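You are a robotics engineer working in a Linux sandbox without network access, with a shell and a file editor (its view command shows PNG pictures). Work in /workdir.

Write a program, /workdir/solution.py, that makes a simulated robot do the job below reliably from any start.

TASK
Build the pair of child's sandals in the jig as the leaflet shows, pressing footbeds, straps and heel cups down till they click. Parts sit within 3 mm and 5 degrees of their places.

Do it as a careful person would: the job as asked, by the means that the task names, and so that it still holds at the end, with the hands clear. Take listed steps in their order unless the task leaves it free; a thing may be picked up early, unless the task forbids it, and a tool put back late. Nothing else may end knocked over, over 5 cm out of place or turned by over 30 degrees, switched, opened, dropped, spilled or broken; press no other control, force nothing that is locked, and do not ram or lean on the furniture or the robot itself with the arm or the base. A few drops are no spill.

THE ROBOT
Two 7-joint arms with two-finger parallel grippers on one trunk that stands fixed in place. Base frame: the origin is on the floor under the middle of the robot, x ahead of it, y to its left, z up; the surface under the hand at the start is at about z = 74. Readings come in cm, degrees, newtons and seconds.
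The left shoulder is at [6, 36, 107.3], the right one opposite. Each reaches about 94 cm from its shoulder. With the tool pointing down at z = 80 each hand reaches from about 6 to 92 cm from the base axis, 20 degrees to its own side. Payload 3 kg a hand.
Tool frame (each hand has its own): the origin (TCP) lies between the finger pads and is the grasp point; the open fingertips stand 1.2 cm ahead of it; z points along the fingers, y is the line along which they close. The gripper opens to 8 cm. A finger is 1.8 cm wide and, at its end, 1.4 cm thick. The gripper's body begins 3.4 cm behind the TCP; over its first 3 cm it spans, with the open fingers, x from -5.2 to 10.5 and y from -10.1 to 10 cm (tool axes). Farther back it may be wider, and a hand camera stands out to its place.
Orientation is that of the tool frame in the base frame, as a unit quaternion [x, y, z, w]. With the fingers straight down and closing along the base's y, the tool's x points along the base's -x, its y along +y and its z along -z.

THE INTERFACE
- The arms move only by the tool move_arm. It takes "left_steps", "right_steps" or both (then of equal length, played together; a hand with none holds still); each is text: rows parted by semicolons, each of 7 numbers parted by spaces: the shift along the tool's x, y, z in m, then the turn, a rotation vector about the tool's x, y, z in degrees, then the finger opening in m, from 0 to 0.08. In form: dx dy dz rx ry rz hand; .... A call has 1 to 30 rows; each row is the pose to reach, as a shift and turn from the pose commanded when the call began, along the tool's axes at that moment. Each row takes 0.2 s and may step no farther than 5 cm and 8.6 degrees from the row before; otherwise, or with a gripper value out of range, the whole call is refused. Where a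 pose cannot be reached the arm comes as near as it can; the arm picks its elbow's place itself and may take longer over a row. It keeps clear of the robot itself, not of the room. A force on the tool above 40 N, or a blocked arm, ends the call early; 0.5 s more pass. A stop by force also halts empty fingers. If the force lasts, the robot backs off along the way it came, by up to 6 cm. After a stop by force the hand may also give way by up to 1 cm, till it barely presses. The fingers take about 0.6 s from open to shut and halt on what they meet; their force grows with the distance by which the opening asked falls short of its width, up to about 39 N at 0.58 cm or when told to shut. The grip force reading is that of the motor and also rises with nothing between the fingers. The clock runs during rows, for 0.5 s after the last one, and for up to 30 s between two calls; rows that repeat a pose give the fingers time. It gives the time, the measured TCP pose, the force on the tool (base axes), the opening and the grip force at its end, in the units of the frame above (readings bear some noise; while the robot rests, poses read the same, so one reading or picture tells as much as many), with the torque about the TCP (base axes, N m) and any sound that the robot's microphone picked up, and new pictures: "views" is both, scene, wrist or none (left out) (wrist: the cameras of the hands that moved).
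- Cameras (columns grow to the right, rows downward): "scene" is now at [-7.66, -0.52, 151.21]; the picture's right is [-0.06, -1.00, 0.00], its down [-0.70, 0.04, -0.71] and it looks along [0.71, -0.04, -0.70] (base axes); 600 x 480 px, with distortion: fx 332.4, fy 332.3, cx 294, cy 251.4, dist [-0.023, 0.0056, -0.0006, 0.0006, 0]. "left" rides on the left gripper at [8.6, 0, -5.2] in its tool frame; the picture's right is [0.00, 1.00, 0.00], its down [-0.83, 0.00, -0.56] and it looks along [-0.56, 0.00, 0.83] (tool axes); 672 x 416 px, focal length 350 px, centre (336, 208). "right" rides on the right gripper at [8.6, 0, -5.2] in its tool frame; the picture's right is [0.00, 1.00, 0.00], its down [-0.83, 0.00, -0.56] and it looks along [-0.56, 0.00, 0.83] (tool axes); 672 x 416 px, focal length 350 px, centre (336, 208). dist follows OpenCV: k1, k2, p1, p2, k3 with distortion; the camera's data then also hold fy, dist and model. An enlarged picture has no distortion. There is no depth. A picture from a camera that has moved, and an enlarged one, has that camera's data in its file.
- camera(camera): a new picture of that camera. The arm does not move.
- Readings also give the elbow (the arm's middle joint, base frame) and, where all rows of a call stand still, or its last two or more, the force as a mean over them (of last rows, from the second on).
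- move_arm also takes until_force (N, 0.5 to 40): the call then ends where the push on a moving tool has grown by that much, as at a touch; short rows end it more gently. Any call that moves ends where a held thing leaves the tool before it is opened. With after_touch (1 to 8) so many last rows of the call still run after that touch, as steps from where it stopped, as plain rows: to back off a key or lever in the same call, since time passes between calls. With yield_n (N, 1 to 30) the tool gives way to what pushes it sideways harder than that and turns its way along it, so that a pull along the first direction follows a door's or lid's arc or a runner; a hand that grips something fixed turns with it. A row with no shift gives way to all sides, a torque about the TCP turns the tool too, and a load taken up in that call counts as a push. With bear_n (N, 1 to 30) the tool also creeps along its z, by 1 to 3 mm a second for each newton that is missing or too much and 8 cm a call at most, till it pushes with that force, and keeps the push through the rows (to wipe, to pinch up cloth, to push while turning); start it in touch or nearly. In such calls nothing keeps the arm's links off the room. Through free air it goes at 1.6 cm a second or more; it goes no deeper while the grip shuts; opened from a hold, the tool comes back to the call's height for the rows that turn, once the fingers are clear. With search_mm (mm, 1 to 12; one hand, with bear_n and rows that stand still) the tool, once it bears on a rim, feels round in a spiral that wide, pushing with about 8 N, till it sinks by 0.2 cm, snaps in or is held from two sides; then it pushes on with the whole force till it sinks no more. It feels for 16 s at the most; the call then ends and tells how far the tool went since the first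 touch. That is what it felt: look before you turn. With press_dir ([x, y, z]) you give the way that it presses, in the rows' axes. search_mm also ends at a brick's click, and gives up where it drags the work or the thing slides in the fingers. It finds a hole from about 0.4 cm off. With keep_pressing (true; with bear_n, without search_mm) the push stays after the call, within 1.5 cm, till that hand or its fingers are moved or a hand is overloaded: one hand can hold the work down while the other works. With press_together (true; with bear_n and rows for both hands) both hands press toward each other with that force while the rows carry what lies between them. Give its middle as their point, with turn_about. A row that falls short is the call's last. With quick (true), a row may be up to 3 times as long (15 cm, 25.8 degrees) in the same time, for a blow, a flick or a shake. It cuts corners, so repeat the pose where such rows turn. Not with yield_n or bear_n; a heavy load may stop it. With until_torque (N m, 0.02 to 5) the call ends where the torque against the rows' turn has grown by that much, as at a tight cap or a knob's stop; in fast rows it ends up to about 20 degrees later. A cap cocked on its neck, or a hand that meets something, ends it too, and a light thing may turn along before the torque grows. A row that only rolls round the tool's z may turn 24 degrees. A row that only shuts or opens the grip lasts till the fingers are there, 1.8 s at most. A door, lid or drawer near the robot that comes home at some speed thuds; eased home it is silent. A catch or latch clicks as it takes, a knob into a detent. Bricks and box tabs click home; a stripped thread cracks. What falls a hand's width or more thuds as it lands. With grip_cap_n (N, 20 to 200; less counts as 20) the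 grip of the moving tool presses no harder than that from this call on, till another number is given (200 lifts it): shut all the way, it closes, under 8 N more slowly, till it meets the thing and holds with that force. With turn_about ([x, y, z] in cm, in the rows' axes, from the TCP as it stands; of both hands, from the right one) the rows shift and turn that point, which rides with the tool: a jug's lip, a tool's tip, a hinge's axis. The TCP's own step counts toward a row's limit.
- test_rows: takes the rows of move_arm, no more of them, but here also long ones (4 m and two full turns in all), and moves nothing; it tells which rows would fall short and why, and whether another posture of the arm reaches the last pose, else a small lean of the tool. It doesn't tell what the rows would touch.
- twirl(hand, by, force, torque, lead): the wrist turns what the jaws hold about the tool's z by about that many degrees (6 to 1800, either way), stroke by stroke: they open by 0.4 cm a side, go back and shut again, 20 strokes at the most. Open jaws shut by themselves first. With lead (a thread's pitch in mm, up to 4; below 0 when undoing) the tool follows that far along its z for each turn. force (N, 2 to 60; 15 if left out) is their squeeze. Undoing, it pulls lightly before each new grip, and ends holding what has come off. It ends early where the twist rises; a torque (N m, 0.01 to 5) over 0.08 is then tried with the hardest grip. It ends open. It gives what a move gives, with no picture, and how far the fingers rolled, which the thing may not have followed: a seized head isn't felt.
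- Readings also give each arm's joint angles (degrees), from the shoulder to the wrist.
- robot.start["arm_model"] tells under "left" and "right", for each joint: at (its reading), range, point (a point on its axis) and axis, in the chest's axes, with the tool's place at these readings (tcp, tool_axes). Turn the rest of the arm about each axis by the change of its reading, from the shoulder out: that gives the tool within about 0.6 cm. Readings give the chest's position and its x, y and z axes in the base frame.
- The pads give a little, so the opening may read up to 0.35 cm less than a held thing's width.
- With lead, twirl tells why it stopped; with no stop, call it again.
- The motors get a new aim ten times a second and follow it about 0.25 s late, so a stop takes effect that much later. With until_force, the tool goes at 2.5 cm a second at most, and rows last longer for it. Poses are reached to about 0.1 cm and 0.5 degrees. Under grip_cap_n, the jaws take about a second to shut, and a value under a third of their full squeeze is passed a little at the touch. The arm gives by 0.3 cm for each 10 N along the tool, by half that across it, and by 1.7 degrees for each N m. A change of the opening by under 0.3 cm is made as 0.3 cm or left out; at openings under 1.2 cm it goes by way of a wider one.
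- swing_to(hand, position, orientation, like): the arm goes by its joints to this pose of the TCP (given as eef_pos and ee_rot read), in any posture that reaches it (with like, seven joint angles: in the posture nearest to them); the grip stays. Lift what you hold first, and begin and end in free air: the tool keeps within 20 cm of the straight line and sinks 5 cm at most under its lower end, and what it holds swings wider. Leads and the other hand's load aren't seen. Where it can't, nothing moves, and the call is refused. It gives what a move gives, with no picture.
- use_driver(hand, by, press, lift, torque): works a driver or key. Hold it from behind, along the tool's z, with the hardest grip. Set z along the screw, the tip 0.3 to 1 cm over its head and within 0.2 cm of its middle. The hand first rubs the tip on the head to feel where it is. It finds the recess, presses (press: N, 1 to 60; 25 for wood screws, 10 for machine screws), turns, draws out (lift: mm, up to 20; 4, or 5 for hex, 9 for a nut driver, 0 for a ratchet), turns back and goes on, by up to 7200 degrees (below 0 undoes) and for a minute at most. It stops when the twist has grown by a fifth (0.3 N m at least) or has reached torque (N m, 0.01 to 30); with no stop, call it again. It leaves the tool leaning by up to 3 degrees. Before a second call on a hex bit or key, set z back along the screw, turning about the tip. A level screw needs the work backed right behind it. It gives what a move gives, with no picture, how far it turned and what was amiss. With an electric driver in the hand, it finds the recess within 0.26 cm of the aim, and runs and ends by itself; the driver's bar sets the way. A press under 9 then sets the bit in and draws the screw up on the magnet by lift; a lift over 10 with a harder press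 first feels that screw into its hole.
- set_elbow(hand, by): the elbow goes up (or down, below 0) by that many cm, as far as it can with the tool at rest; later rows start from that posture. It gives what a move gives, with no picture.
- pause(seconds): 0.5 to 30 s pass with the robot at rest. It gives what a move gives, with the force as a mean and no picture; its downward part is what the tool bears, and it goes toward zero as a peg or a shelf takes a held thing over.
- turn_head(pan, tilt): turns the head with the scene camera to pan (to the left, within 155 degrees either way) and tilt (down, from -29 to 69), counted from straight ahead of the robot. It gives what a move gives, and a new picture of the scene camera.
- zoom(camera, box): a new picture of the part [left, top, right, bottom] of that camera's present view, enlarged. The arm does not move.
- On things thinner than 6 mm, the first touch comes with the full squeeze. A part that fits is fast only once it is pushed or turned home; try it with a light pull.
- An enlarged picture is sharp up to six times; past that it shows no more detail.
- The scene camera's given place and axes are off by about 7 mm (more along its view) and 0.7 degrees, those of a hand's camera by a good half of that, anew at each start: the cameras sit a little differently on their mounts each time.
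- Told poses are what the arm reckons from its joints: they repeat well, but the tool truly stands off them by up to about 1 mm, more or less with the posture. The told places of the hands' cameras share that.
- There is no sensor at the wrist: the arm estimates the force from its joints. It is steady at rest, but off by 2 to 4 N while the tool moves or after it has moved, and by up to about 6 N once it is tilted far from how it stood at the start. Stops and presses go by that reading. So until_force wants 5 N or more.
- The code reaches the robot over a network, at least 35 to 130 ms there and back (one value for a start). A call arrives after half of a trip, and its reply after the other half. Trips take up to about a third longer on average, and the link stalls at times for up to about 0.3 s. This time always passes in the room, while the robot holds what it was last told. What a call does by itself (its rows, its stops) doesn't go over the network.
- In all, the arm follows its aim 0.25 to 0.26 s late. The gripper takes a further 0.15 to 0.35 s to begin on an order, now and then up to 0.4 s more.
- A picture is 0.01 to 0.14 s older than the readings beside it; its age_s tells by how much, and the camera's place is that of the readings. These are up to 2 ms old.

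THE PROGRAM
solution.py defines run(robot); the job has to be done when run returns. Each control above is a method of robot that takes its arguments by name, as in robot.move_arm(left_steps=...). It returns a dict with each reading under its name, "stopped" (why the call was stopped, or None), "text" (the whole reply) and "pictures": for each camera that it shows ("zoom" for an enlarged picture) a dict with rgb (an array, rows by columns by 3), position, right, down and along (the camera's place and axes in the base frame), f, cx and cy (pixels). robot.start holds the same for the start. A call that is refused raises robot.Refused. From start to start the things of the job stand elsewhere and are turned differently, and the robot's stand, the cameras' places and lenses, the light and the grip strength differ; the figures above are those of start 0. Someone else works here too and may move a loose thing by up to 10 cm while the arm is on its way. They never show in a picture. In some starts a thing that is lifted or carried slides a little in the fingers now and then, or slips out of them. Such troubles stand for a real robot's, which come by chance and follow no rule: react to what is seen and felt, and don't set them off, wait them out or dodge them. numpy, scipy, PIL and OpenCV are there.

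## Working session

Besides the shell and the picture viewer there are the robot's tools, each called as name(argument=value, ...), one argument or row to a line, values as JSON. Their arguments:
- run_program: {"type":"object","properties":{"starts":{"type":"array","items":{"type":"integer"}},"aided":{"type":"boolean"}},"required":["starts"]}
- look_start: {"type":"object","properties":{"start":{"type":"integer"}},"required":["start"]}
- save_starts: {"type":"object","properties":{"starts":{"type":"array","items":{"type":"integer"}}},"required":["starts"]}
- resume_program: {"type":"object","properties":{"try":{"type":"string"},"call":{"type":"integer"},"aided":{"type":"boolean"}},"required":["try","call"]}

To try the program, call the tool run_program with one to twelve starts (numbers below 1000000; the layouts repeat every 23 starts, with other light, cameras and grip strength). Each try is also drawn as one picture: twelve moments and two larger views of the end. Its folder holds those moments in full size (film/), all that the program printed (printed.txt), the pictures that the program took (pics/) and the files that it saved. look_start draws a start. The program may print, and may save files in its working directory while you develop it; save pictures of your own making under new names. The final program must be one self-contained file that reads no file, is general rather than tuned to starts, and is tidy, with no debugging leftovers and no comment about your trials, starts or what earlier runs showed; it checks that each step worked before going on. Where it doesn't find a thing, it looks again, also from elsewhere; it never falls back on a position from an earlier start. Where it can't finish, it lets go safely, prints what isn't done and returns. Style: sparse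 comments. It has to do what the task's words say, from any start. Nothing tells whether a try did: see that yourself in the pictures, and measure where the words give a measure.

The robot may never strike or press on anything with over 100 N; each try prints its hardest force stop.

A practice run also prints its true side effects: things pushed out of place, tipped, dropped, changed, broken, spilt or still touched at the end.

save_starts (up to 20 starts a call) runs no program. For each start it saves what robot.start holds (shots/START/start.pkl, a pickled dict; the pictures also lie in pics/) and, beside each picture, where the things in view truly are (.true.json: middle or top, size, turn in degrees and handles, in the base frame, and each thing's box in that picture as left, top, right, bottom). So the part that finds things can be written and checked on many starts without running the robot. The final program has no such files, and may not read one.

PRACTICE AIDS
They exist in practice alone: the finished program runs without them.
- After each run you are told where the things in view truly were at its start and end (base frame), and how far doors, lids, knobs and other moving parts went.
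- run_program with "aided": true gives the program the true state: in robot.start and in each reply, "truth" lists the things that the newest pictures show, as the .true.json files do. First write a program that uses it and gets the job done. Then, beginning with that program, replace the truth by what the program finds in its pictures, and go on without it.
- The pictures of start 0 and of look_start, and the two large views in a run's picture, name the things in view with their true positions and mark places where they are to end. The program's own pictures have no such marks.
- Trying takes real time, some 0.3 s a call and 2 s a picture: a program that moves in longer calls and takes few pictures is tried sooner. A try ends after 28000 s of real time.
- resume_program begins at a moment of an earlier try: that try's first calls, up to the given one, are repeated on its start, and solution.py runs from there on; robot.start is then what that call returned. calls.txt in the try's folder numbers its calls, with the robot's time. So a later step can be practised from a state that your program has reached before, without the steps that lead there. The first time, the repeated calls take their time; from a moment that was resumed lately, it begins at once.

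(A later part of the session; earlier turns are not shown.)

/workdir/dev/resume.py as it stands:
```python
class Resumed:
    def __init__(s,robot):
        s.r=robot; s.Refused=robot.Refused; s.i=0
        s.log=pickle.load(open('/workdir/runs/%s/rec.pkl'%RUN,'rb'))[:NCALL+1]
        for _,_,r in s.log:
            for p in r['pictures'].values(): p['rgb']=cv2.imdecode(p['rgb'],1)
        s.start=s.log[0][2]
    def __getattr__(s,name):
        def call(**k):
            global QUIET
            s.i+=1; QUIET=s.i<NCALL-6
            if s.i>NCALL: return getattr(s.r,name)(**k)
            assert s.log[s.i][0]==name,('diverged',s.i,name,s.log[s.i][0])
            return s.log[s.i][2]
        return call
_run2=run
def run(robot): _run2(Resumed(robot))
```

```bash
cd /workdir && sed -n 1130,1700p dev/core.py
```

```text
                        second, end = self.stance(arm, relief, goals, holds[i], widths[i], widths[i] + 0.6)
                        if cost + first + second < best.cost:
                            best = Plan(cost + first + second, arm, holds[i], widths[i], widths[i] + play, start, end)
            if least[i] >= best.cost:
                break
        return best

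    def stopovers(self, shape, relief):
        """Free places among the parts' first places, best those that both hands reach."""
        spots = []
        for x, y in product(np.arange(54, 82, 2.0), np.arange(-40, 41, 2.0)):
            pose = frame(x, y, self.floor, heading(self.jig.pose))
            if cv2.pointPolygonTest(self.field, (x, y), True) > shape.radius / 2 - 2:
                if relief.gap(apply(pose, level(shape.points[::3, :2], 0)), 2.4) > -0.1:
                    spots.append((max(arm.stretch(raised(pose, 2) @ DOWN) for arm in self.arms), x, y, pose))
        chosen = []
        for _, _, _, pose in sorted(spots, key=lambda spot: spot[:3]):
            if len(chosen) < 8 and all(apart(pose, other)[0] > 4.5 for other in chosen):
                chosen.append(pose)
        return chosen

    def route(self, index, side, thing, relief):
        """The cheapest way to the seat: its cost, its first leg and whether that leg is the only one."""
        goal = self.seat(index, side)
        direct = self.plan(thing, [goal], relief, True)
        best = (direct.cost, direct, True)
        for spot in self.stopovers(thing.shape, relief) if direct.cost > 16 else ():
            first = self.plan(thing, [spot], relief)
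            if first.cost + 10 < best[0]:
                cost = first.cost + 10 + self.plan(Thing(thing.shape, spot), [goal], relief, True).cost
                if cost < best[0]:
                    best = (cost, first, False)
        return best

    def righting(self, thing):
        """A move to a free place that leaves the part as near to upright as a hand can turn it."""
        relief = self.relief(thing)
        spots = self.stopovers(thing.shape, relief)
        for left in 0, 5, 10, 20, 35, 70, 90, 110:
            if spots and (left == 0 or left < slant(thing.pose) - 20):
                poses = [spot @ frame(yaw=yaw) @ pitch(angle)
                         for spot, yaw, angle in product(spots[::2], range(0, 360, 90), {left, -left})]
                plan = self.plan(thing, [raised(pose, self.floor + 0.3 - apply(pose, thing.shape.points)[:, 2].min())
                                         for pose in poses], relief)
                if plan.arm:
                    return plan
        return NO_PLAN

    def pairs(self, index):
        """Which part may go to which foot. At first the left one gets the left strap and the near cup."""
        sides, things = self.open_sides(index), self.lying(index)
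        if STEPS[index].depth == TAB and len(sides) == len(things) == 2:
            place, side = self.waiting.get(index, ((75, 500, 0) if things[0].shape in STRAPS else (-500, 0, 0), 1))
            return list(zip((side, -side), sorted(things, key=lambda thing: norm(thing.middle - place))))
        return [(side, thing) for side in sides for thing in things if thing.shape is STEPS[index].shapes[side]]

    def choose(self, index):
        """The foot and the part to do next: one that has fallen, else so that its mate is not hemmed in."""
        pairs = self.pairs(index)
        if not pairs:
            raise Trouble("%s was not found" % title(*self.undone()[0]))
        ways = []
        for side, thing in [pair for pair in pairs if self.fallen(pair[1])] or pairs:
            cost, plan, direct = self.route(index, side, thing, self.relief(thing))
            if cost < min([way[0] for way in ways], default=np.inf):
                seated = [Thing(thing.shape, self.seat(index, side))]
                cost += min([self.route(index, -side, other, self.relief(other, extra=seated))[0] for foot, other in pairs
                             if foot != side and other is not thing and not self.fallen(other)] + [100])
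            ways.append((cost, side, thing, plan, direct))
        _, side, thing, plan, direct = min(ways, key=lambda way: way[0])
        for foot, other in pairs:
            if foot != side and other is not thing:
                self.waiting[index] = (other.middle, foot)
        return (side, thing, plan, direct) if plan.arm else (side, thing, self.righting(thing), False)

    # ---- handling

    def pick(self, thing, plan):
        arm, shape, fallen = plan.arm, thing.shape, self.fallen(thing)

        def grasp_at(pose):
            pose = min((pose @ turn for turn in shape.turns), key=lambda turned: apart(turned, plan.source)[1])
            if shape is PAD:
                pose = frame(*pose[:3, 3] - plan.source[:3, 3]) @ plan.source
            return pose @ plan.grip

        self.use(arm)
        self.travel(arm, raised(grasp_at(thing.pose), 10), 8)
        seen = [t for t in self.observe(arm.look()) if t.shape is shape and norm(t.middle - thing.middle) < 1.5]
        if not seen and thing not in self.loose:
            raise Trouble("the %s is not where it was" % shape.name)
        thing, hover = (seen or [thing])[0], max(3, np.ptp(thing.points[:, 2]))
        grasp = grasp_at(thing.pose)
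        if self.relief(thing).gap(apply(grasp, np.vstack([finger_points(plan.opening, plan.width), BODY])), 0) < 0:
            raise Trouble("the %s is hemmed in" % shape.name)
        thing.quality = 0
        arm.move(raised(grasp, hover), opening=plan.opening)
        shot = self.apart_from(arm.look(padded(thing.points, 1.2)), shape, self.placed.values())
        found = fit([shot], shape, thing.pose, (0.15, 0.15, 0.15, 1, 1, 1) if fallen else (0.3, 0.3, 0.05, 0.15, 0.15, 2), 0.5)
        dbg("pick", shape.name, arm.name, pp(found.pose), found.quality)  #DBG
        if found.quality < (0.4 if fallen else 0.68):
            raise Trouble("the %s does not lie as it seemed to" % shape.name)
        thing.pose = found.pose if fallen else upright(found.pose, self.floor)
        grasp = grasp_at(thing.pose)
        arm.move(raised(grasp, hover - 0.6))
        if arm.feel(grasp, 7, 0.4) and arm.pose[2, 3] > grasp[2, 3] + 0.35:
            raise Trouble("the fingers met something beside the %s" % shape.name)
        arm.grip(0)
        if not 0.3 < arm.width / plan.width < 1.35:
            arm.grip(plan.opening)
            raise Trouble("the fingers did not get the %s" % shape.name)
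        self.loose.remove(thing)
        arm.held = held = Load(shape, inv(arm.pose) @ grasp @ inv(plan.grip), plan.width, grasp @ inv(plan.grip))

        # The squeeze centres the part between the fingers and may shift a tapering one.
        held.pose[1, 3] = inv(plan.grip)[1, 3]
        shot, pose, pivot = arm.look(thing.points), arm.pose @ held.pose, frame(*arm.pose[:3, 3], heading(arm.pose))
        squeeze, leeway = (held.squeeze(arm), 0.02), (0.3 if shape.flat else 0.1 if shape is HEEL_CUP else 0.02)
        found = fit([shot], shape, pose, (leeway, 0.1, 0.02, 0.05, 0.2, 1.5), 0.4, pivot, squeeze)
        found = refit([shot], shape, pose, found, [frame(x) for x in (0, 0.6, -0.6)], (0.4, 0.1, 0.03, 0.2, 2, 2), pivot, squeeze)
        dbg("  gripped", untwist(inv(arm.pose) @ found.pose @ plan.grip), found.quality, arm.width, found.squeeze - squeeze[0])  #DBG
        if found.quality > 0.45:
            held.pose, held.bias = inv(arm.pose) @ found.pose, found.squeeze - squeeze[0]
        arm.move(raised(grasp, 2.5), step=1.0)

    def check_grip(self, arm, shots, wide=True):
        """Sees how the part sits in the fingers; returns how well that fits the pictures."""
        held = arm.held
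        if not arm.holding():
            raise Trouble("the %s has slipped out" % held.shape.name)
        pose, squeeze = arm.pose @ held.pose, held.squeeze(arm)
        spread = (0.02, 0.05, 0.02, 0.1, 0.3, 0.7) if len(shots) == 1 else (0.3, 0.1, 0.3, 0.5, 4, 1)
        found = first = fit(shots, held.shape, pose, spread, 0.12, arm.pose, (squeeze, 0.015))
        dbg("  grip", len(shots), untwist(inv(arm.pose) @ first.pose @ inv(held.pose)), first.quality, first.support, arm.width, first.squeeze - squeeze, _n[0])  #DBG
        if held.shape.flat and len(shots) == 1:
            found = refit(shots, held.shape, pose, first, [np.eye(4)], (0.2, 0.05, 0.05, 0.2, 1, 1), arm.pose, (squeeze, 0.015))
            if found is not first: dbg("  shifted", untwist(inv(arm.pose) @ found.pose @ inv(held.pose)), found.quality)  #DBG
        if wide:
            found = refit(shots, held.shape, pose, first, SLIDES, (0.4, 0.05, 0.4, 0.5, 8, 1), arm.pose, (squeeze, 0.003))
            if found is not first: dbg("SLID", held.shape.name, untwist(inv(arm.pose) @ found.pose @ inv(held.pose)), first.quality, found.quality, _n[0])  #DBG
            if found.quality < 0.55:
                raise Trouble("the %s is not in the fingers as it should be" % held.shape.name)
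        if wide or found.quality > 0.7:
            held.pose = inv(arm.pose) @ found.pose
        return found.quality

    def sidelong(self, helper, arm, held):
        """A pose from which the helper sees the held part past the hand that holds it."""
        hand, ways = apply(arm.pose, HAND), []
        foot = arm.held.points[held.shape.points[:, 2] < 1.6]
        for tilt, yaw in (25, 55), (36, 55), (46, 55), (25, 35), (30, 95):
            for distance in range(30, 60, 2):
                tool = self.viewpoint(helper, held.pose[:3, 3], distance, heading(self.jig.pose) + yaw * arm.side, tilt, 0)
                if cdist(apply(tool, HAND), hand).min() > 10.5:
                    break
            share = hidden(foot, (inv(arm.pose) @ tool @ CAMERA)[:3, 3])
            ways.append((share + 0.02 * len(ways) + (helper.strain(tool) > 20), tool))
            if ways[-1][0] < 0.25:
                break
        dbg("  sidelong", [way[0] for way in ways], distance)  #DBG
        return min(ways, key=lambda way: way[0])[1]

    def side_view(self, arm, key):
        """A picture of the held part from the other hand, set right by the part that lies under it."""
        helper, held = self.arms[arm.side > 0], Thing(arm.held.shape, arm.pose @ arm.held.pose)
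        base, tool = self.placed.get(key, self.jig), self.sidelong(helper, arm, held)
        helper.raise_elbow()
        if norm(helper.pose[:3, 3] - helper.rest) < 2:
            helper.move(tool_pose(helper.pose[:3, 3] + [0, 4 * arm.side, 0], lean_and_spin(tool)[1], 20), opening=8)
        self.travel(helper, tool, 8)
        shot = helper.look(np.vstack([held.points, padded(self.seat(*key)[None, :3, 3], 5) if key[0] is not None else held.points]))
        parts = [apply(arm.pose, piece) for piece in fingers(arm.width)]
        parts.sort(key=lambda piece: piece[:, 1].mean() * arm.side)
        shot.blind |= shot.cover(parts[:2] + [apply(arm.pose, piece) for piece in PALM], 0.2 * shot.scale(held.middle))
        clear = shot.without([held, *self.above(key)])
        clear.blind |= clear.cover(parts[2:], 5)
        found = fit([clear], base.shape, base.pose, (0.2, 0.2, 0.2, 0.05, 0.05, 0.1), 0.5)
        dbg("  side", untwist(inv(base.pose) @ found.pose), found.quality)  #DBG
        if found.quality > 0.5:
            shot.view = shot.view @ found.pose @ inv(base.pose)
        return shot.without([thing for thing in self.placed.values() if thing.shape.colour == held.shape.colour])

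    def above(self, key):
        """The placed parts that may hide the one with this key."""
        return [thing for (index, _), thing in self.placed.items() if key[0] is None or index > key[0]]

    def check_base(self, index, side, shot):
        """Sees where the part lies that takes this step's part."""
        key = (STEPS[index].base, side)
        base = self.placed.get(key, self.jig)
        shot = shot.without(self.above(key))
        found = fit([shot], base.shape, base.pose, (0.15, 0.15, 0.02, 0.05, 0.05, 0.5), 0.3)
        dbg("  base", base.shape.name, untwist(inv(base.pose) @ found.pose), found.quality)  #DBG
        if found.quality < 0.3:
            raise Trouble("the %s is not where it was" % base.shape.name)
        if found.quality > 0.55:
            base.pose = upright(found.pose, base.pose[2, 3])

    def release(self, arm, thing):
        """Lets go of the thing, with the fingers as wide as there is room, and lifts the hand."""
        width, relief = max(arm.held.width, arm.width), self.relief(thing)
        plays = [play for play in (1.0, 1.6) if relief.gap(apply(arm.pose, finger_points(width + play, width + 1)), 0.2) > -0.2]
        arm.grip(width + max(plays, default=0.6))
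        arm.held = None
        arm.move(raised(arm.pose, 1.5), raised(arm.pose, 8), step=1.5)

    def set_down(self, arm, spot):
        """Lowers the part till it meets the table."""
        held = arm.held
        self.travel(arm, raised(spot @ inv(held.pose), 3.5))
        sure = self.check_grip(arm, [arm.look(apply(arm.pose, held.points))], False) > 0.7
        tool, thing = spot @ inv(held.pose), Thing(held.shape, spot)
        if sure:
            arm.move(raised(tool, 1.3))
        arm.feel(raised(tool, -0.9), 5, 0.15)
        thing.quality = float(not self.fallen(thing))
        self.loose.append(thing)
        self.release(arm, thing)

    def hover(self, arm, index, side, turn, doubt=False):
        """Carries the part to just above its seat and takes the measure of both."""
        step, held = STEPS[index], arm.held
        # A footbed would hide its outsole, so it waits beside it for the first look.
        covers = held.shape in KINDS[2]

        def inspect(base, doubt):
            arm.steady()
            shot = arm.look(np.vstack([apply(arm.pose, held.points), padded(self.seat(index, side)[None, :3, 3], 3.5)]))
            doubt |= self.check_grip(arm, [shot], False) < 0.7
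            if base:
                self.check_base(index, side, shot.without([Thing(held.shape, arm.pose @ held.pose)]))
            if doubt:
                self.check_grip(arm, [shot, self.side_view(arm, (step.base, side))])

        aside = frame(*self.jig.pose[:3, 1] * 6.5 * arm.side * covers)
        self.travel(arm, aside @ raised(self.seat(index, side) @ turn @ inv(held.pose), step.depth + 2 + 1.5 * covers))
        # A strap shows little but its edge to the hand that holds it.
        doubt |= held.shape in STRAPS
        inspect(True, doubt)
        low = raised(self.seat(index, side) @ turn @ inv(held.pose), step.depth + 0.8)
        arm.move(raised(low, max(0, arm.aim[2, 3] - low[2, 3])), low, step=1.8)
        inspect(not held.shape.flat, doubt)
        self.park(self.arms[arm.side > 0])

    def insert(self, arm, index, side, turn):
        """Puts the part into its seat; returns the foot that got it."""
        step, held = STEPS[index], arm.held

        def pinched():
            return step.depth == TAB and arm.width < 0.85 * held.width

        def stuck():
            return arm.clicks == clicks and arm.pose[2, 3] - tool[2, 3] > 0.55 * step.depth
< truncated lines 254-261 >
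...          self.waiting[index] = (self.waiting[index][0], -side)
            if self.stance(arm, self.relief(), [self.seat(index, side) @ turn], inv(held.pose), held.width, held.width + 0.6)[1] is None:
                raise Trouble("the %s has to change hands" % held.shape.name)
            self.hover(arm, index, side, turn)
        tool = self.seat(index, side) @ turn @ inv(held.pose)

        def report(word):  #DBG
            dbg("  " + word, untwist(inv(self.seat(index, side)) @ arm.pose @ held.pose @ inv(turn)), arm.force)  #DBG

        arm.play([raised(tool, step.depth + 0.5)] * 2)
        tool = frame(*(tool[:2, 3] - arm.pose[:2, 3]) * 0.6) @ tool
        arm.play([raised(tool, step.depth + 0.18)] * 2)
        clicks = arm.clicks
        arm.feel(raised(tool, -0.6), 8, 0.12)
        report("in")  #DBG
        if step.base is not None and not pinched():
            if stuck():
                arm.feel(raised(tool, -0.8), 13, 0.12)
                report("again")  #DBG
            if stuck():
                arm.bear([arm.aim] * 2, 12, search_mm=4)
                report("SEARCHED")  #DBG
                tool = frame(*arm.pose[:2, 3] - tool[:2, 3]) @ tool
            if not arm.holding():
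                raise Trouble("the %s has slipped out" % held.shape.name)
            if stuck():
                raise Trouble("the %s would not go in" % held.shape.name)
            if step.presses and arm.clicks == clicks:
                arm.grip(0, 200)
                arm.push_home(tool, (18, 27))
            if arm.clicks > clicks:
                self.done.add((index, side))
                # Pressing drags the sandal against the jig's pins.
                middle = self.home(index, side) @ turn @ inv(held.pose)
                arm.play([frame(*np.clip(middle[:2, 3] - arm.pose[:2, 3], -0.2, 0.2)) @ arm.aim] * 2)
                report("centred")  #DBG
        self.placed[index, side] = Thing(held.shape, self.seat(index, side))
        self.release(arm, self.placed[index, side])
        return side

    def fingertips(self, spot, opening, relief, favourite=None):
        """The best hand and tool pose for the fingertips to bear on the spot."""
        ways = []
        for arm, tilt, spin in product(self.arms, range(0, 51, 5), (0, 180)):
            grip = pitch(-tilt) @ tool_pose((0.7 * (tilt > 0), 0, 1.2), spin=spin)
            cost = self.stance(arm, relief, [spot], grip, opening, opening)[0] + (tilt / 8) ** 2
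            ways.append((cost + 8 * (arm is not favourite) + apart(arm.pose, spot @ grip)[1] / 90, arm, spot @ grip))
        cost, arm, tool = min(ways, key=lambda way: way[0])
        if cost == np.inf:
            raise Trouble("the fingertips have no room")
        self.use(arm)
        self.travel(arm, raised(tool, 2))
        arm.grip(opening)
        arm.move(raised(tool, 1))
        return arm, tool

    def press(self, arm, index, side):
        """Pushes the part home with the fingertips."""
        thing = self.placed[index, side]
        for x, opening in STEPS[index].presses:
            arm, tool = self.fingertips(thing.pose @ frame(x, 0, thing.shape.height), opening, self.relief(thing), arm)
            clicks = arm.clicks
            arm.feel(raised(tool, -0.8), 8, 0.12)
            dbg("PRESS", thing.shape.name, untwist(inv(tool) @ arm.pose))  #DBG
            if arm.clicks == clicks and abs(arm.pose[2, 3] - tool[2, 3]) < 0.6:
                arm.push_home(tool, (20, 27, 32))
            if arm.clicks > clicks:
                self.done.add((index, side))
            arm.move(raised(arm.pose, 1.5), raised(arm.pose, 8), step=1.5)
            if arm.clicks > clicks:
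                break

    def drag(self, thing):
        """Pulls a part that no hand can take toward free room, with the fingertips on its top."""
        relief, points = self.relief(thing), apply(thing.pose, np.vstack(thing.shape.pieces))
        top = points[points[:, 2] > points[:, 2].max() - 0.15]
        spot = top[norm(top - thing.middle, axis=1).argmin()]
        ways = []
        for yaw in range(0, 360, 20):
            way = frame(yaw=yaw)[:3, 0]
            rubs = sum(max(0, -relief.gap(points[::3] + far * way + [0, 0, 0.1], 0.2)) for far in (1, 2, 3, 4, 5))
            ways.append((rubs + 0.1 * norm(thing.middle[:2] + 4 * way[:2] - (60, np.sign(spot[1]) * 22)), way))
        way = min(ways, key=lambda pair: pair[0])[1]
        thing.quality = 0
        dbg("DRAG", thing.shape.name, spot, way)  #DBG
        arm, tool = self.fingertips(frame(*spot, heading(self.jig.pose)), 0, relief)
        arm.feel(raised(tool, -0.6), 5, 0.12)
        arm.bear(arm.line(arm.aim, frame(*4 * way) @ arm.aim, 0.3), 5)
        thing.pose = frame(*3 * way) @ thing.pose
        arm.move(raised(arm.pose, 1.5), raised(arm.pose, 8), step=1.5)

    def sits(self, shot, index, side):
        """Whether the picture shows the part in its seat."""
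        step, thing = STEPS[index], self.placed[index, side]
        shape = thing.shape if thing.shape.flat else thing.shape.above(step.depth)
        shot = shot.without(self.above((index, side)))
        seat = self.seat(index, side)
        found = fit([shot], shape, seat, (0.2, 0.2, 0.1 if step.presses else 0.03, 0.5, 0.5, 2), 0.4)
        miss = untwist(inv(seat) @ found.pose)
        dbg("sits", shape.name, side, miss, found.quality)  #DBG
        thing.pose = upright(found.pose, seat[2, 3]) if shape.flat and found.quality > 0.55 else seat
        return found.quality > 0.5 and norm(miss[:2]) < 0.3 and miss[2] < 0.45 and abs(miss[5]) < 4

    def verify(self, arm, index, side):
        """Looks at the part just put in."""
        thing = self.placed[index, side]
        shot = arm.look(padded(thing.points, 2))
        if thing.shape not in KINDS[2]:
            self.check_base(index, side, shot)
        if not self.sits(shot, index, side):
            raise Trouble("%s is not seen in its seat" % title(index, side))
        self.secure(arm, index, side)

    def secure(self, arm, index, side):
        """Presses a part in its seat home, if it needs that, and takes it back if it does not click."""
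        if not STEPS[index].presses:
            self.done.add((index, side))
        if (index, side) not in self.done:
            self.press(arm, index, side)
        if (index, side) not in self.done:
            self.take_back(index, side)
            raise Trouble("%s did not click" % title(index, side))

    def take_back(self, index, side):
        """Counts the part, and those that lie on it, as loose again."""
        for key in [key for key in self.placed if key == (index, side) or (STEPS[key[0]].base, key[1]) == (index, side)]:
            thing = self.placed.pop(key)
            self.done.discard(key)
            self.loose.append(Thing(thing.shape, thing.pose, 0))

    def put_aside(self, arm):
        held = arm.held
        self.use(arm)
        arm.move(raised(arm.pose, 2), step=1.5)
        relief, spot = self.relief(), None
        spots = [spot @ turn for spot in self.stopovers(held.shape, relief) for turn in held.shape.turns]
        if spots:
            spot = self.stance(arm, relief, spots, inv(held.pose), held.width, held.width + 0.6)[1]
        spot = held.source if spot is None else spot
        try:
            self.set_down(arm, spot)
        except self.troubles:
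            self.shunned.append((arm, spot @ inv(held.pose)))
            raise

    def recover(self):
        """Empties the hands and lifts them."""
        for arm in self.arms:
            for _ in range(3):
                with suppress(*self.troubles):
                    if arm.holding():
                        arm.steady()
                    if arm.holding():
                        self.put_aside(arm)
            with suppress(*self.troubles):
                if arm.holding():
                    arm.feel(raised(arm.aim, self.floor + 1.2 - arm.aim[2, 3]), 5)
                    self.release(arm, None)
                if arm.pose[2, 3] < self.floor + 12:
                    arm.move(raised(arm.pose, self.floor + 13 - arm.pose[2, 3]), step=1.5)
            arm.held = None

    def shift_sandal(self, side, pose):
        """Notes that the footbed, and all that is joined to it, lies at that pose."""
        change = pose @ inv(self.placed[2, side].pose)
        for (_, foot), thing in self.placed.items():
            if foot == side:
                thing.pose = change @ thing.pose

    def unseated(self, side, shots):
        """Finds the sandal by its footbed; tells whether it has left its place between the pins."""
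        bed, home = self.placed[2, side], self.home(2, side)
        others = [thing for key, thing in self.placed.items() if key[0] >= 2 and thing is not bed]
        shots = [shot.without(others) for shot in shots]
        found = first = fit(shots, bed.shape, home, (0.2, 0.2, 0.05, 0.3, 0.3, 1), 0.4)
        for yaw in 0, -5, 5:
            wide = fit(shots, bed.shape, home @ frame(0, 0, 0.4, yaw), (1, 1, 0.5, 6, 4, 6), 1.0)
            wide = fit(shots, bed.shape, wide.pose, (0.5, 0.5, 0.3, 4, 2, 3), 0.45)
            if wide.support > max(1.2 * first.support, found.support):
                found = wide
        dbg("sandal", side, untwist(inv(home) @ found.pose), first.quality, found.quality, _n[0])  #DBG
        if found.quality < 0.4:
            return False
        astray = norm(apply(found.pose, bed.shape.points) - apply(home, bed.shape.points), axis=1).max() > 0.5
        self.shift_sandal(side, found.pose if astray else upright(found.pose, home[2, 3]))
        return astray

    def reseat(self, side):
        """Lifts the sandal by its footbed and sets it between the pins again."""
        bed, home = self.placed[2, side], self.home(2, side)
        sole = [self.placed[index, side] for index in range(3)]
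        plan = self.plan(bed, [home], self.relief(*sole))
        if not plan.arm:
            raise Trouble("no hand can take the %s sandal" % FEET[side])
        arm, grasp, goal = plan.arm, bed.pose @ plan.grip, home @ plan.grip
        dbg("RESEAT", side, arm.name, pp(plan.grip), _n[0])  #DBG
        self.shunned.append((arm, grasp))
        self.use(arm)
        self.travel(arm, raised(grasp, 5), plan.opening)
        arm.feel(grasp, 7, 0.4)
        arm.grip(0)
        try:
            arm.move(raised(grasp, 1), raised(goal, 1.5), step=0.5)
            arm.feel(raised(goal, -0.6), 8, 0.12)
        finally:
            arm.grip(plan.opening)
        arm.move(raised(arm.pose, 1.5), raised(arm.pose, 8), step=1.5)

    def audit(self):
        """Looks over the jig from three sides and puts right what is amiss."""
        arm, shots = self.arms[1], []
        self.use(arm)
        for yaw, tilt, spin in (0, 20, 180), (-30, 0, 0), (30, 0, 0):
            with suppress(*self.troubles):
                self.view_from(arm, self.jig.pose[:3, 3] + [0, 0, 2], 24, heading(self.jig.pose) + yaw, tilt, spin)
                shots.append(arm.look(self.jig.points).without(self.loose))
        if not shots:
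            raise Trouble("the jig could not be looked at")
        self.doubtful = [(2, side) for side in FEET if (2, side) in self.done and self.unseated(side, shots)]
        for _, side in self.doubtful:
            self.reseat(side)
            raise Trouble("the %s sandal had left its place" % FEET[side])
        for index, side in sorted(self.placed):
            if (index, side) not in self.placed or index < 2 and (2, side) in self.placed:
                continue
            if any(self.sits(shot, index, side) for shot in shots):
                self.secure(None, index, side)
            elif STEPS[index].presses and (index, side) in self.done:
                self.doubtful.append((index, side))
            else:
                self.take_back(index, side)
        dbg("AUDIT", self.doubtful, self.undone()[:2])  #DBG

    def advance(self, index):
        """Brings one part of this step into its seat, or nearer to it."""
        side, thing, plan, direct = self.choose(index)
        if not plan.arm:
            return self.drag(thing)
        dbg("PLAN", thing.shape.name, side, plan.cost, direct, plan.arm.name, pp(plan.grip)[[0, 2, 4, 5]], plan.opening, _n[0])  #DBG
        if slant(plan.goal) > 1 or self.fallen(thing): dbg("RIGHTING", slant(thing.pose), slant(plan.goal), direct)  #DBG
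        turn = inv(self.seat(index, side)) @ plan.goal
        try:
            self.pick(thing, plan)
            if not direct:
                return self.set_down(plan.arm, plan.goal)
            self.verify(plan.arm, index, self.insert(plan.arm, index, side, turn))
        except self.troubles:
            self.shunned.append((plan.arm, plan.source @ plan.grip))
            raise

    def prepare(self):
        self.find_jig()
        self.floor = np.mean([self.calibrate(arm) for arm in self.arms[::-1]])
        self.jig.pose = upright(self.jig.pose, self.floor + BOARD)
        shots = [self.overview(*lookout) for lookout in LOOKOUTS[:3]]
        self.find_leaflet(shots)
        for shot in shots:
            self.observe(shot)
        for index in range(len(STEPS)):
            self.survey(index)
        for t in self.loose: dbg("   .", t.shape.name, t.middle, heading(t.pose), t.quality)  #DBG
        self.field = cv2.convexHull(np.vstack([t.points[:, :2] for t in [self.jig, *self.loose]]).astype(np.float32))

    def undone(self):
        return [key for key in product(range(len(STEPS)), FEET) if key not in self.done]

    def build(self):
        self.prepare()
        tries, audits = Counter(), 0
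        while self.undone() or audits:
            index = min(self.undone(), default=(len(STEPS) - 1,))[0]
            tries[index] += 1
            try:
                self.survey(index)
                if audits:
                    self.audit()
                    audits = 0
                else:
                    self.advance(index)
                    audits = 0 if self.undone() else 4
            except self.troubles as trouble:
                dbg("TROUBLE", trouble, _n[0])  #DBG
                tries[index] += 3 * bool(not audits and not self.lying(index) and not any(arm.held for arm in self.arms))
                if tries[index] > 26:
                    raise
                audits = audits - 1 if audits else 4 * bool(self.placed)
                self.recover()
            if tries[index] > 32:
                raise Trouble("one step took too many tries")

    def finish(self):
        self.recover()
        for arm in self.arms:
            self.park(arm)


def run(robot):
    job = Job(robot)
    for stage in job.build, job.finish:
        try:
            stage()
        except job.troubles as trouble:
            print("Stopped:", trouble)
    for key in job.undone():
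        print("Not done:", title(*key))
    for key in job.doubtful:
        print("Clicked, but not seen in its seat:", title(*key))
```

```bash
cd /workdir && sed -n 1378,1394p dev/core.py && cat dev/build.py && python3 dev/build.py && wc -l solution.py
```

```text
        def pinched():
            return step.depth == TAB and arm.width < 0.85 * held.width

        def stuck():
            return arm.clicks == clicks and arm.pose[2, 3] - tool[2, 3] > 0.55 * step.depth

        self.hover(arm, index, side, turn)
        if pinched() and len(self.open_sides(index)) == 2 and not self.swapped[index]:
            # Its tabs are too close together for these slots, so its mate gets this foot.
            self.swapped[index], side = True, -side
            dbg("SWAP", held.shape.name)  #DBG
            if index in self.waiting:
                self.waiting[index] = (self.waiting[index][0], -side)
            if self.stance(arm, self.relief(), [self.seat(index, side) @ turn], inv(held.pose), held.width, held.width + 0.6)[1] is None:
                raise Trouble("the %s has to change hands" % held.shape.name)
            self.hover(arm, index, side, turn)
        tool = self.seat(index, side) @ turn @ inv(held.pose)
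import sys,re
src=open('/workdir/dev/core.py').read()
if 'final' in sys.argv:
    src=''.join(l for l in src.splitlines(True) if not l.rstrip().endswith('#DBG'))
else:
    src+='\n'+open('/workdir/dev/debug.py').read()
    for a in sys.argv[1:]:
        if a.startswith('resume:'): src+='\nRUN,NCALL=%r,%s\n'%tuple(a.split(':')[1:])+open('/workdir/dev/resume.py').read()
        else: src+='\n'+open(a).read()
compile(src,'solution.py','exec')
open('/workdir/solution.py','w').write(src)
import ast,builtins,symtable
def walk(t):
    yield t
    for c in t.get_children(): yield from walk(c)
top=symtable.symtable(src,'s','exec'); defined={x.get_name() for x in top.get_symbols() if x.is_assigned() or x.is_imported() or x.is_namespace()}
used={x.get_name() for t in walk(top) for x in t.get_symbols() if x.is_referenced() and x.is_global()}
bad=used-defined-set(dir(builtins))
tree=ast.parse(src); attrs={n.attr for n in ast.walk(tree) if isinstance(n,ast.Attribute) and isinstance(n.ctx,ast.Load)}
have={n.name for n in ast.walk(tree) if isinstance(n,ast.FunctionDef)}|{n.attr for n in ast.walk(tree) if isinstance(n,ast.Attribute) and isinstance(n.ctx,ast.Store)}|{'CELL','CORNER','SIZE'}
bad|={n.attr for n in ast.walk(tree) if isinstance(n,ast.Attribute) and isinstance(n.value,ast.Name) and n.value.id in('self','arm','helper','held','thing','shot','job') and n.attr not in have and not n.attr.startswith('_')}
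if bad: print('UNDEFINED',bad); open('/workdir/solution.py','w').write('def run(robot):\n    raise SystemExit("undefined names")\n'); sys.exit(1)
if 'final' in sys.argv: print('unused',defined-used-{'run'},{n.name for c in ast.walk(tree) if isinstance(c,ast.ClassDef) for n in c.body if isinstance(n,ast.FunctionDef)}-attrs-{'__init__'})
1742 solution.py
```

run_program(
  starts=[23,24,25,26,27,34],
)

```text
start 23: the program ran to its end; ended at 603 s after 374 calls; force stops 0; side effects: none; picture: runs/024_start23/film.png
truly, at the start (base frame, cm): white left-foot outsole middle [65.0, 23.2, 74.8], turned -98.0 degrees; blue heel pad middle [76.8, 25.8, 74.8], turned -95.0 degrees; white right-foot outsole middle [62.0, 10.6, 74.8], turned -75.0 degrees; blue heel pad middle [75.5, 32.8, 74.8], turned -115.0 degrees; yellow left-foot footbed middle [65.1, -20.7, 74.6], turned -86.0 degrees; pink toe strap middle [91.5, 24.0, 75.9], turned -62.0 degrees; teal instep strap middle [80.5, -20.3, 76.4], turned -71.0 degrees; purple heel cup middle [59.8, -42.4, 75.7], turned -54.0 degrees; yellow right-foot footbed middle [66.5, -29.7, 74.6], turned -88.0 degrees; pink toe strap middle [78.9, 9.5, 75.9], turned -124.0 degrees; teal instep strap middle [82.4, -33.6, 76.4], turned -79.0 degrees; purple heel cup middle [86.4, -43.2, 75.7], turned -84.0 degrees; door lever middle [35.5, 63.3, 102.1], turned to -0.0 degrees (shut 0.0, open 40.0); sandal leaflet middle [100.5, -14.0, 87.3], turned -76.0 degrees
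truly, at the end (base frame, cm): white left-foot outsole middle [73.6, 1.1, 75.6], turned -88.0 degrees; blue heel pad middle [68.5, 0.9, 76.2], turned -113.0 degrees; white right-foot outsole middle [73.9, -9.2, 75.6], turned -89.0 degrees; blue heel pad middle [68.8, -9.2, 76.2], turned -146.0 degrees; yellow left-foot footbed middle [73.6, 1.1, 76.4], turned -89.0 degrees; pink toe strap middle [77.2, 1.2, 78.1], turned -88.0 degrees; teal instep strap middle [73.0, 1.1, 78.6], turned -89.0 degrees; purple heel cup middle [67.5, 0.9, 77.9], turned -89.0 degrees; yellow right-foot footbed middle [73.9, -9.2, 76.4], turned -89.0 degrees; pink toe strap middle [77.5, -9.1, 78.1], turned -89.0 degrees; teal instep strap middle [73.3, -9.2, 78.6], turned -89.0 degrees; purple heel cup middle [67.8, -9.3, 77.9], turned -89.0 degrees; door lever middle [35.5, 63.3, 102.1], turned to -0.0 degrees (shut 0.0, open 40.0)
truly, parts that move: door lever turns from 0 (shut) to 40 (open) degrees: -0 at the start, -0 to -0 on the way, -0 at the end
cpu 19 calls 374

start 24: the program ran to its end; ended at 742 s after 439 calls; force stops 0; side effects: none; picture: runs/024_start24/film.png
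truly, at the start (base frame, cm): white left-foot outsole middle [70.6, 20.2, 74.8], turned -80.0 degrees; blue heel pad middle [81.4, 28.5, 74.8], turned -78.0 degrees; white right-foot outsole middle [69.2, 9.4, 74.8], turned -87.0 degrees; blue heel pad middle [68.7, 31.3, 74.8], turned -66.0 degrees; yellow left-foot footbed middle [70.3, -24.0, 74.6], turned -88.0 degrees; pink toe strap middle [82.5, 18.0, 75.9], turned -87.0 degrees; teal instep strap middle [87.0, -25.0, 76.4], turned -104.0 degrees; purple heel cup middle [70.2, -46.9, 75.7], turned -99.0 degrees; yellow right-foot footbed middle [69.4, -35.2, 74.6], turned -77.0 degrees; pink toe strap middle [80.5, 8.4, 75.9], turned -98.0 degrees; teal instep strap middle [89.0, -34.4, 76.4], turned -93.0 degrees; purple heel cup middle [76.5, -46.0, 75.7], turned -121.0 degrees; door lever middle [37.6, 60.7, 102.1], turned to -0.0 degrees (shut 0.0, open 40.0)
truly, at the end (base frame, cm): white left-foot outsole middle [74.4, -2.3, 75.6], turned -90.0 degrees; blue heel pad middle [69.2, -2.3, 76.2], turned -99.0 degrees; white right-foot outsole middle [74.3, -12.8, 75.6], turned -90.0 degrees; blue heel pad middle [69.1, -12.8, 76.2], turned -51.0 degrees; yellow left-foot footbed middle [74.4, -2.3, 76.4], turned -90.0 degrees; pink toe strap middle [78.0, -2.3, 78.1], turned -90.0 degrees; teal instep strap middle [73.8, -2.3, 78.6], turned -90.0 degrees; purple heel cup middle [68.3, -2.3, 77.9], turned -90.0 degrees; yellow right-foot footbed middle [74.3, -12.8, 76.4], turned -90.0 degrees; pink toe strap middle [77.9, -12.7, 78.1], turned 90.0 degrees; teal instep strap middle [73.7, -12.8, 78.6], turned -90.0 degrees; purple heel cup middle [68.2, -12.8, 77.9], turned -90.0 degrees; door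 lever middle [37.6, 60.7, 102.1], turned to -0.0 degrees (shut 0.0, open 40.0)
truly, parts that move: door lever turns from 0 (shut) to 40 (open) degrees: -0 at the start, -0 to -0 on the way, -0 at the end
TROUBLE the right footbed does not lie as it seemed to 160
TROUBLE the right  row 4 (right hand): the held thing left the tool; the comma 380
cpu 34 calls 439

start 25: the program ran to its end; ended at 658 s after 394 calls; force stops 0; side effects: none; picture: runs/024_start25/film.png
truly, at the start (base frame, cm): white left-foot outsole middle [62.3, 26.4, 74.8], turned -95.0 degrees; blue heel pad middle [75.5, 28.3, 74.8], turned -69.0 degrees; white right-foot outsole middle [64.2, 13.4, 74.8], turned -74.0 degrees; blue heel pad middle [66.7, 34.9, 74.8], turned -98.0 degrees; yellow left-foot footbed middle [69.5, -19.0, 74.6], turned -93.0 degrees; pink toe strap middle [83.9, 25.7, 75.9], turned -81.0 degrees; teal instep strap middle [84.8, -20.2, 76.4], turned -86.0 degrees; purple heel cup middle [60.4, -28.6, 75.7], turned -77.0 degrees; yellow right-foot footbed middle [74.4, -28.9, 74.6], turned -79.0 degrees; pink toe strap middle [80.3, 13.3, 75.9], turned -90.0 degrees; teal instep strap middle [86.4, -29.8, 76.4], turned -75.0 degrees; purple heel cup middle [80.5, -38.9, 75.7], turned -45.0 degrees; door lever middle [32.8, 63.5, 102.1], turned to -0.0 degrees (shut 0.0, open 40.0)
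truly, at the end (base frame, cm): white left-foot outsole middle [74.9, 3.9, 75.6], turned -85.0 degrees; blue heel pad middle [69.7, 3.4, 76.2], turned -70.0 degrees; white right-foot outsole middle [75.8, -6.5, 75.6], turned -85.0 degrees; blue heel pad middle [70.6, -6.9, 76.2], turned -108.0 degrees; yellow left-foot footbed middle [74.9, 3.9, 76.4], turned -85.0 degrees; pink toe strap middle [78.5, 4.2, 78.1], turned -85.0 degrees; teal instep strap middle [74.3, 3.8, 78.6], turned -85.0 degrees; purple heel cup middle [68.8, 3.4, 77.9], turned -85.0 degrees; yellow right-foot footbed middle [75.8, -6.5, 76.4], turned -85.0 degrees; pink toe strap middle [79.4, -6.1, 78.1], turned -84.0 degrees; teal instep strap middle [75.2, -6.5, 78.6], turned -85.0 degrees; purple heel cup middle [69.7, -7.0, 77.9], turned -85.0 degrees; door lever middle [32.8, 63.5, 102.1], turned to -0.0 degrees (shut 0.0, open 40.0)
truly, parts that move: door lever turns from 0 (shut) to 40 (open) degrees: -0 at the start, -0 to -0 on the way, -0 at the end
TROUBLE the left outsole does not lie as it seemed to 61
cpu 28 calls 394

start 26: the program ran to its end; ended at 562 s after 365 calls; force stops 0; side effects: none; picture: runs/024_start26/film.png
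truly, at the start (base frame, cm): white left-foot outsole middle [67.1, 31.2, 74.8], turned -93.0 degrees; blue heel pad middle [58.2, 41.0, 74.8], turned -55.0 degrees; white right-foot outsole middle [65.7, 18.1, 74.8], turned -85.0 degrees; blue heel pad middle [80.5, 43.1, 74.8], turned -85.0 degrees; yellow left-foot footbed middle [72.6, -13.3, 74.6], turned -89.0 degrees; pink toe strap middle [80.1, 35.0, 75.9], turned -83.0 degrees; teal instep strap middle [86.5, -11.5, 76.4], turned -78.0 degrees; purple heel cup middle [66.3, -36.5, 75.7], turned -95.0 degrees; yellow right-foot footbed middle [69.8, -24.9, 74.6], turned -72.0 degrees; pink toe strap middle [77.9, 22.8, 75.9], turned -96.0 degrees; teal instep strap middle [87.9, -24.5, 76.4], turned -79.0 degrees; purple heel cup middle [83.2, -32.8, 75.7], turned -77.0 degrees; door lever middle [30.6, 67.0, 102.1], turned to -0.0 degrees (shut 0.0, open 40.0)
truly, at the end (base frame, cm): white left-foot outsole middle [73.8, 8.3, 75.6], turned -84.0 degrees; blue heel pad middle [69.8, -2.5, 76.2], turned -99.0 degrees; white right-foot outsole middle [75.0, -1.9, 75.6], turned -84.0 degrees; blue heel pad middle [68.6, 7.7, 76.2], turned -118.0 degrees; yellow left-foot footbed middle [73.8, 8.3, 76.4], turned -84.0 degrees; pink toe strap middle [77.4, 8.7, 78.1], turned -84.0 degrees; teal instep strap middle [73.2, 8.2, 78.6], turned -84.0 degrees; purple heel cup middle [67.7, 7.6, 77.9], turned -84.0 degrees; yellow right-foot footbed middle [75.0, -1.9, 76.4], turned -84.0 degrees; pink toe strap middle [78.5, -1.5, 78.1], turned -84.0 degrees; teal instep strap middle [74.4, -2.0, 78.6], turned -83.0 degrees; purple heel cup middle [68.9, -2.6, 77.9], turned -84.0 degrees; door lever middle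 [30.6, 67.0, 102.1], turned to -0.0 degrees (shut 0.0, open 40.0)
truly, parts that move: door lever turns from 0 (shut) to 40 (open) degrees: -0 at the start, -0 to -0 on the way, -0 at the end
cpu 17 calls 365

start 27: the program ran to its end; ended at 668 s after 414 calls; force stops 0; side effects: none; picture: runs/024_start27/film.png
truly, at the start (base frame, cm): white left-foot outsole middle [66.1, 23.6, 74.8], turned -92.0 degrees; blue heel pad middle [62.0, 32.4, 74.8], turned -99.0 degrees; white right-foot outsole middle [64.1, 11.9, 74.8], turned -62.0 degrees; blue heel pad middle [80.8, 34.5, 74.8], turned -114.0 degrees; yellow left-foot footbed middle [67.3, -21.7, 74.6], turned -101.0 degrees; pink toe strap middle [78.5, 26.7, 75.9], turned -61.0 degrees; teal instep strap middle [80.4, -21.9, 76.4], turned -83.0 degrees; purple heel cup middle [68.9, -43.8, 75.7], turned -97.0 degrees; yellow right-foot footbed middle [67.1, -32.2, 74.6], turned -94.0 degrees; pink toe strap middle [81.2, 12.9, 75.9], turned -115.0 degrees; teal instep strap middle [79.5, -30.0, 76.4], turned -73.0 degrees; purple heel cup middle [75.7, -45.4, 75.7], turned -95.0 degrees; door lever middle [38.1, 61.8, 102.1], turned to -0.0 degrees (shut 0.0, open 40.0)
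truly, at the end (base frame, cm): white left-foot outsole middle [74.8, -1.1, 75.6], turned -90.0 degrees; blue heel pad middle [69.7, -11.5, 76.2], turned -83.0 degrees; white right-foot outsole middle [74.9, -11.6, 75.6], turned -90.0 degrees; blue heel pad middle [69.6, -1.2, 76.2], turned -148.0 degrees; yellow left-foot footbed middle [74.8, -1.1, 76.4], turned -90.0 degrees; pink toe strap middle [78.4, -1.2, 78.1], turned -90.0 degrees; teal instep strap middle [74.2, -1.2, 78.6], turned -90.0 degrees; purple heel cup middle [68.7, -1.2, 77.9], turned -90.0 degrees; yellow right-foot footbed middle [74.9, -11.6, 76.4], turned -90.0 degrees; pink toe strap middle [78.5, -11.6, 78.1], turned 89.0 degrees; teal instep strap middle [74.3, -11.5, 78.6], turned -90.0 degrees; purple heel cup middle [68.8, -11.5, 77.9], turned -90.0 degrees; door lever middle [38.1, 61.8, 102.1], turned to -0.0 degrees (shut 0.0, open 40.0)
truly, parts that move: door lever turns from 0 (shut) to 40 (open) degrees: -0 at the start, -0 to -0 on the way, -0 at the end
cpu 20 calls 414

start 34: the program ran to its end; ended at 657 s after 397 calls; force stops 0; side effects: none; picture: runs/024_start34/film.png
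truly, at the start (base frame, cm): white left-foot outsole middle [68.0, 22.3, 74.8], turned -85.0 degrees; blue heel pad middle [67.6, 31.9, 74.8], turned -98.0 degrees; white right-foot outsole middle [65.4, 13.5, 74.8], turned -91.0 degrees; blue heel pad middle [85.4, 31.0, 74.8], turned -107.0 degrees; yellow left-foot footbed middle [65.6, -22.1, 74.6], turned -110.0 degrees; pink toe strap middle [84.2, 24.4, 75.9], turned -110.0 degrees; teal instep strap middle [77.8, -27.6, 76.4], turned -115.0 degrees; purple heel cup middle [78.9, -35.4, 75.7], turned -102.0 degrees; yellow right-foot footbed middle [64.3, -35.6, 74.6], turned -80.0 degrees; pink toe strap middle [84.1, 13.5, 75.9], turned -125.0 degrees; teal instep strap middle [85.5, -35.7, 76.4], turned -59.0 degrees; purple heel cup middle [81.5, -42.9, 75.7], turned -117.0 degrees; door lever middle [39.9, 61.2, 102.1], turned to -0.0 degrees (shut 0.0, open 40.0)
truly, at the end (base frame, cm): white left-foot outsole middle [76.2, -2.0, 75.6], turned -91.0 degrees; blue heel pad middle [71.0, -2.0, 76.2], turned -129.0 degrees; white right-foot outsole middle [76.1, -12.5, 75.6], turned -90.0 degrees; blue heel pad middle [70.9, -12.4, 76.2], turned -103.0 degrees; yellow left-foot footbed middle [76.2, -2.0, 76.4], turned -91.0 degrees; pink toe strap middle [79.8, -2.1, 78.1], turned -91.0 degrees; teal instep strap middle [75.6, -2.0, 78.6], turned 89.0 degrees; purple heel cup middle [70.1, -2.0, 77.9], turned -91.0 degrees; yellow right-foot footbed middle [76.1, -12.5, 76.4], turned -90.0 degrees; pink toe strap middle [79.7, -12.4, 78.1], turned 90.0 degrees; teal instep strap middle [75.5, -12.4, 78.6], turned -90.0 degrees; purple heel cup middle [70.0, -12.4, 77.9], turned -90.0 degrees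; door lever middle [39.9, 61.2, 102.1], turned to -0.0 degrees (shut 0.0, open 40.0)
truly, parts that move: door lever turns from 0 (shut) to 40 (open) degrees: -0 at the start, -0 to -0 on the way, -0 at the end
cpu 19 calls 397
```

```bash
cd /workdir && cp dev/core.py dev/core_v6.py && cat dev/t_plan.py && grep -h "PLAN.*strap" runs/024_start*/log.txt
```

```text
"""plans every layout offline from the true poses; optional jitter of one part"""
import sys,os,pickle,json,time,types; sys.path.insert(0,'/workdir/dev')
import numpy as np,replay
g=replay.module(); globals().update({k:v for k,v in g.items() if not k.startswith('__')}); os.makedirs('/tmp/rp',exist_ok=True); os.chdir('/tmp/rp')
names=['outsole','pad','footbed','toe','instep','cup']
def setup(s):
    st=pickle.load(open(f'/workdir/shots/{s}/start.pkl','rb'));rb=types.SimpleNamespace(start=st,Refused=KeyError)
    job=Job(rb); T={}
    for c in ('scene','left','right'):
        for o in json.load(open(f'/workdir/shots/{s}/pics/000_{c}.true.json'))['things']: T[(o['name'],tuple(o['centre']))]=o
    for o in T.values():
        for i,n in enumerate(names):
            if n in o['name']:
                sh=STEPS[i].shapes[-1 if 'right' in o['name'] else 1]
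                job.loose.append(Thing(sh,frame(*o['centre'][:2],74,o['yaw']+90)@frame(*-sh.middle[:2])))
    best=None
    for arm in job.arms:
        shot=Shot(st['pictures'][arm.name],arm)
        for blob,_ in shot.blobs(JIG,74.8):
            _,pose=shot.match(JIG,blob,74.4,[frame(yaw=y) for y in range(-20,21,4)])[0]
            f=fit([shot],JIG,pose,(1,1,.5,.5,.5,5),1.)
            if abs(f.pose[1,3])<25 and (best is None or f.quality>best[0].quality): best=(f,shot)
    job.jig=Thing(JIG,upright(best[0].pose,74.8)); job.find_leaflet([Shot(st['pictures'][a.name],a) for a in job.arms])
    job.room=(min(job.room[0],job.jig.pose[1,3]-61),max(job.room[1],job.jig.pose[1,3]+60))
    job.field=cv2.convexHull(np.vstack([t.points[:,:2] for t in [job.jig,*job.loose]]).astype(np.float32))
    return job
def simulate(job):
    out=[]
    for i in range(6):
        for _ in range(6):
            if not job.open_sides(i): break
            try:
                side,thing,plan,direct=job.choose(i)
                if not plan.arm: raise Trouble('no plan')
            except Trouble as e:
                out.append('FAIL '+str(e)+str([t.middle.round() for t in job.lying(i)]))
                for side in job.open_sides(i): job.placed[i,side]=Thing(STEPS[i].shapes[side],job.seat(i,side))
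                job.loose=[t for t in job.loose if t not in job.lying(i)]; break
            out.append('%s%s%.0f%s'%(names[i][:2],plan.arm.name[0].upper(),plan.cost,'' if direct else '>'))
            job.loose.remove(thing)
            if direct: job.placed[i,side]=Thing(thing.shape,job.seat(i,side))
            else: job.loose.append(Thing(thing.shape,plan.goal))
    return out
if __name__=='__main__':
  g['dbg']=lambda *a:None
  for s in map(int,sys.argv[1:]):
    job=setup(s); t0=time.time(); out=simulate(job)
    print(s,pp(job.jig.pose)[[0,1,5]].round(),(inv(job.jig.pose)@job.leaflet.pose)[:2,3].round(),'%.0fs'%(time.time()-t0),*out,flush=True)
PLAN toe strap 1 20.38 True left [0.52, 2.6, -35.0, 180.0] 6.62 180
PLAN toe strap -1 13.37 True left [0.5, 2.59, -30.0, 180.0] 6.62 215
PLAN instep strap 1 8.61 True right [0.45, 2.49, 20.0, 0.0] 6.13 246
PLAN instep strap -1 1.74 True right [-0.38, 2.32, 5.0, 180.0] 6.13 280
PLAN toe strap -1 1.92 False left [0.05, 2.44, 10.0, -0.0] 6.62 202
PLAN toe strap 1 4.09 True left [-0.08, 2.49, 15.0, 180.0] 6.62 218
PLAN toe strap -1 0.78 True right [0.0, 2.3, 0.0, 180.0] 6.62 250
PLAN instep strap 1 17.17 True right [-0.52, 2.55, 35.0, 180.0] 6.13 285
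PLAN instep strap -1 6.0 True right [0.1, 2.49, 20.0, 0.0] 6.13 315
PLAN toe strap -1 12.54 True left [0.15, 2.59, -30.0, 180.0] 6.62 206
PLAN toe strap 1 1.84 True left [0.05, 2.44, 10.0, -0.0] 6.62 240
PLAN instep strap 1 3.07 True right [0.08, 2.44, 15.0, 0.0] 6.13 271
PLAN instep strap -1 2.94 True right [0.08, 2.44, 15.0, 0.0] 6.13 304
PLAN toe strap 1 0.79 True left [0.0, 2.3, 0.0, 180.0] 6.62 175
PLAN toe strap -1 5.01 True left [0.1, 2.54, 20.0, 0.0] 6.62 209
PLAN instep strap 1 11.31 True right [0.13, 2.52, 25.0, 0.0] 6.13 242
PLAN instep strap -1 5.08 True right [0.1, 2.49, 20.0, 0.0] 6.13 274
PLAN toe strap 1 4.12 True left [-0.08, 2.49, -15.0, -0.0] 6.62 187
PLAN toe strap -1 1.68 False left [0.05, 2.44, 10.0, -0.0] 6.62 222
PLAN toe strap -1 0.8 True right [0.0, 2.3, 0.0, 180.0] 6.62 238
PLAN instep strap 1 9.68 False right [0.0, 3.2, 0.0, -0.0] 6.06 272
PLAN instep strap 1 1.05 True right [0.0, 2.25, 0.0, 180.0] 6.13 288
PLAN instep strap -1 1.66 True right [0.05, 2.39, 10.0, -0.0] 6.13 324
PLAN toe strap 1 6.31 True left [0.1, 2.54, 20.0, 0.0] 6.62 184
PLAN toe strap -1 3.82 False left [0.08, 2.49, 15.0, 0.0] 6.62 217
PLAN toe strap -1 1.04 True right [0.03, 2.37, 5.0, -0.0] 6.62 232
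PLAN instep strap 1 1.14 True right [-0.03, 2.32, 5.0, 180.0] 6.13 268
PLAN instep strap -1 2.34 True right [-0.05, 2.39, 10.0, 180.0] 6.13 304
```

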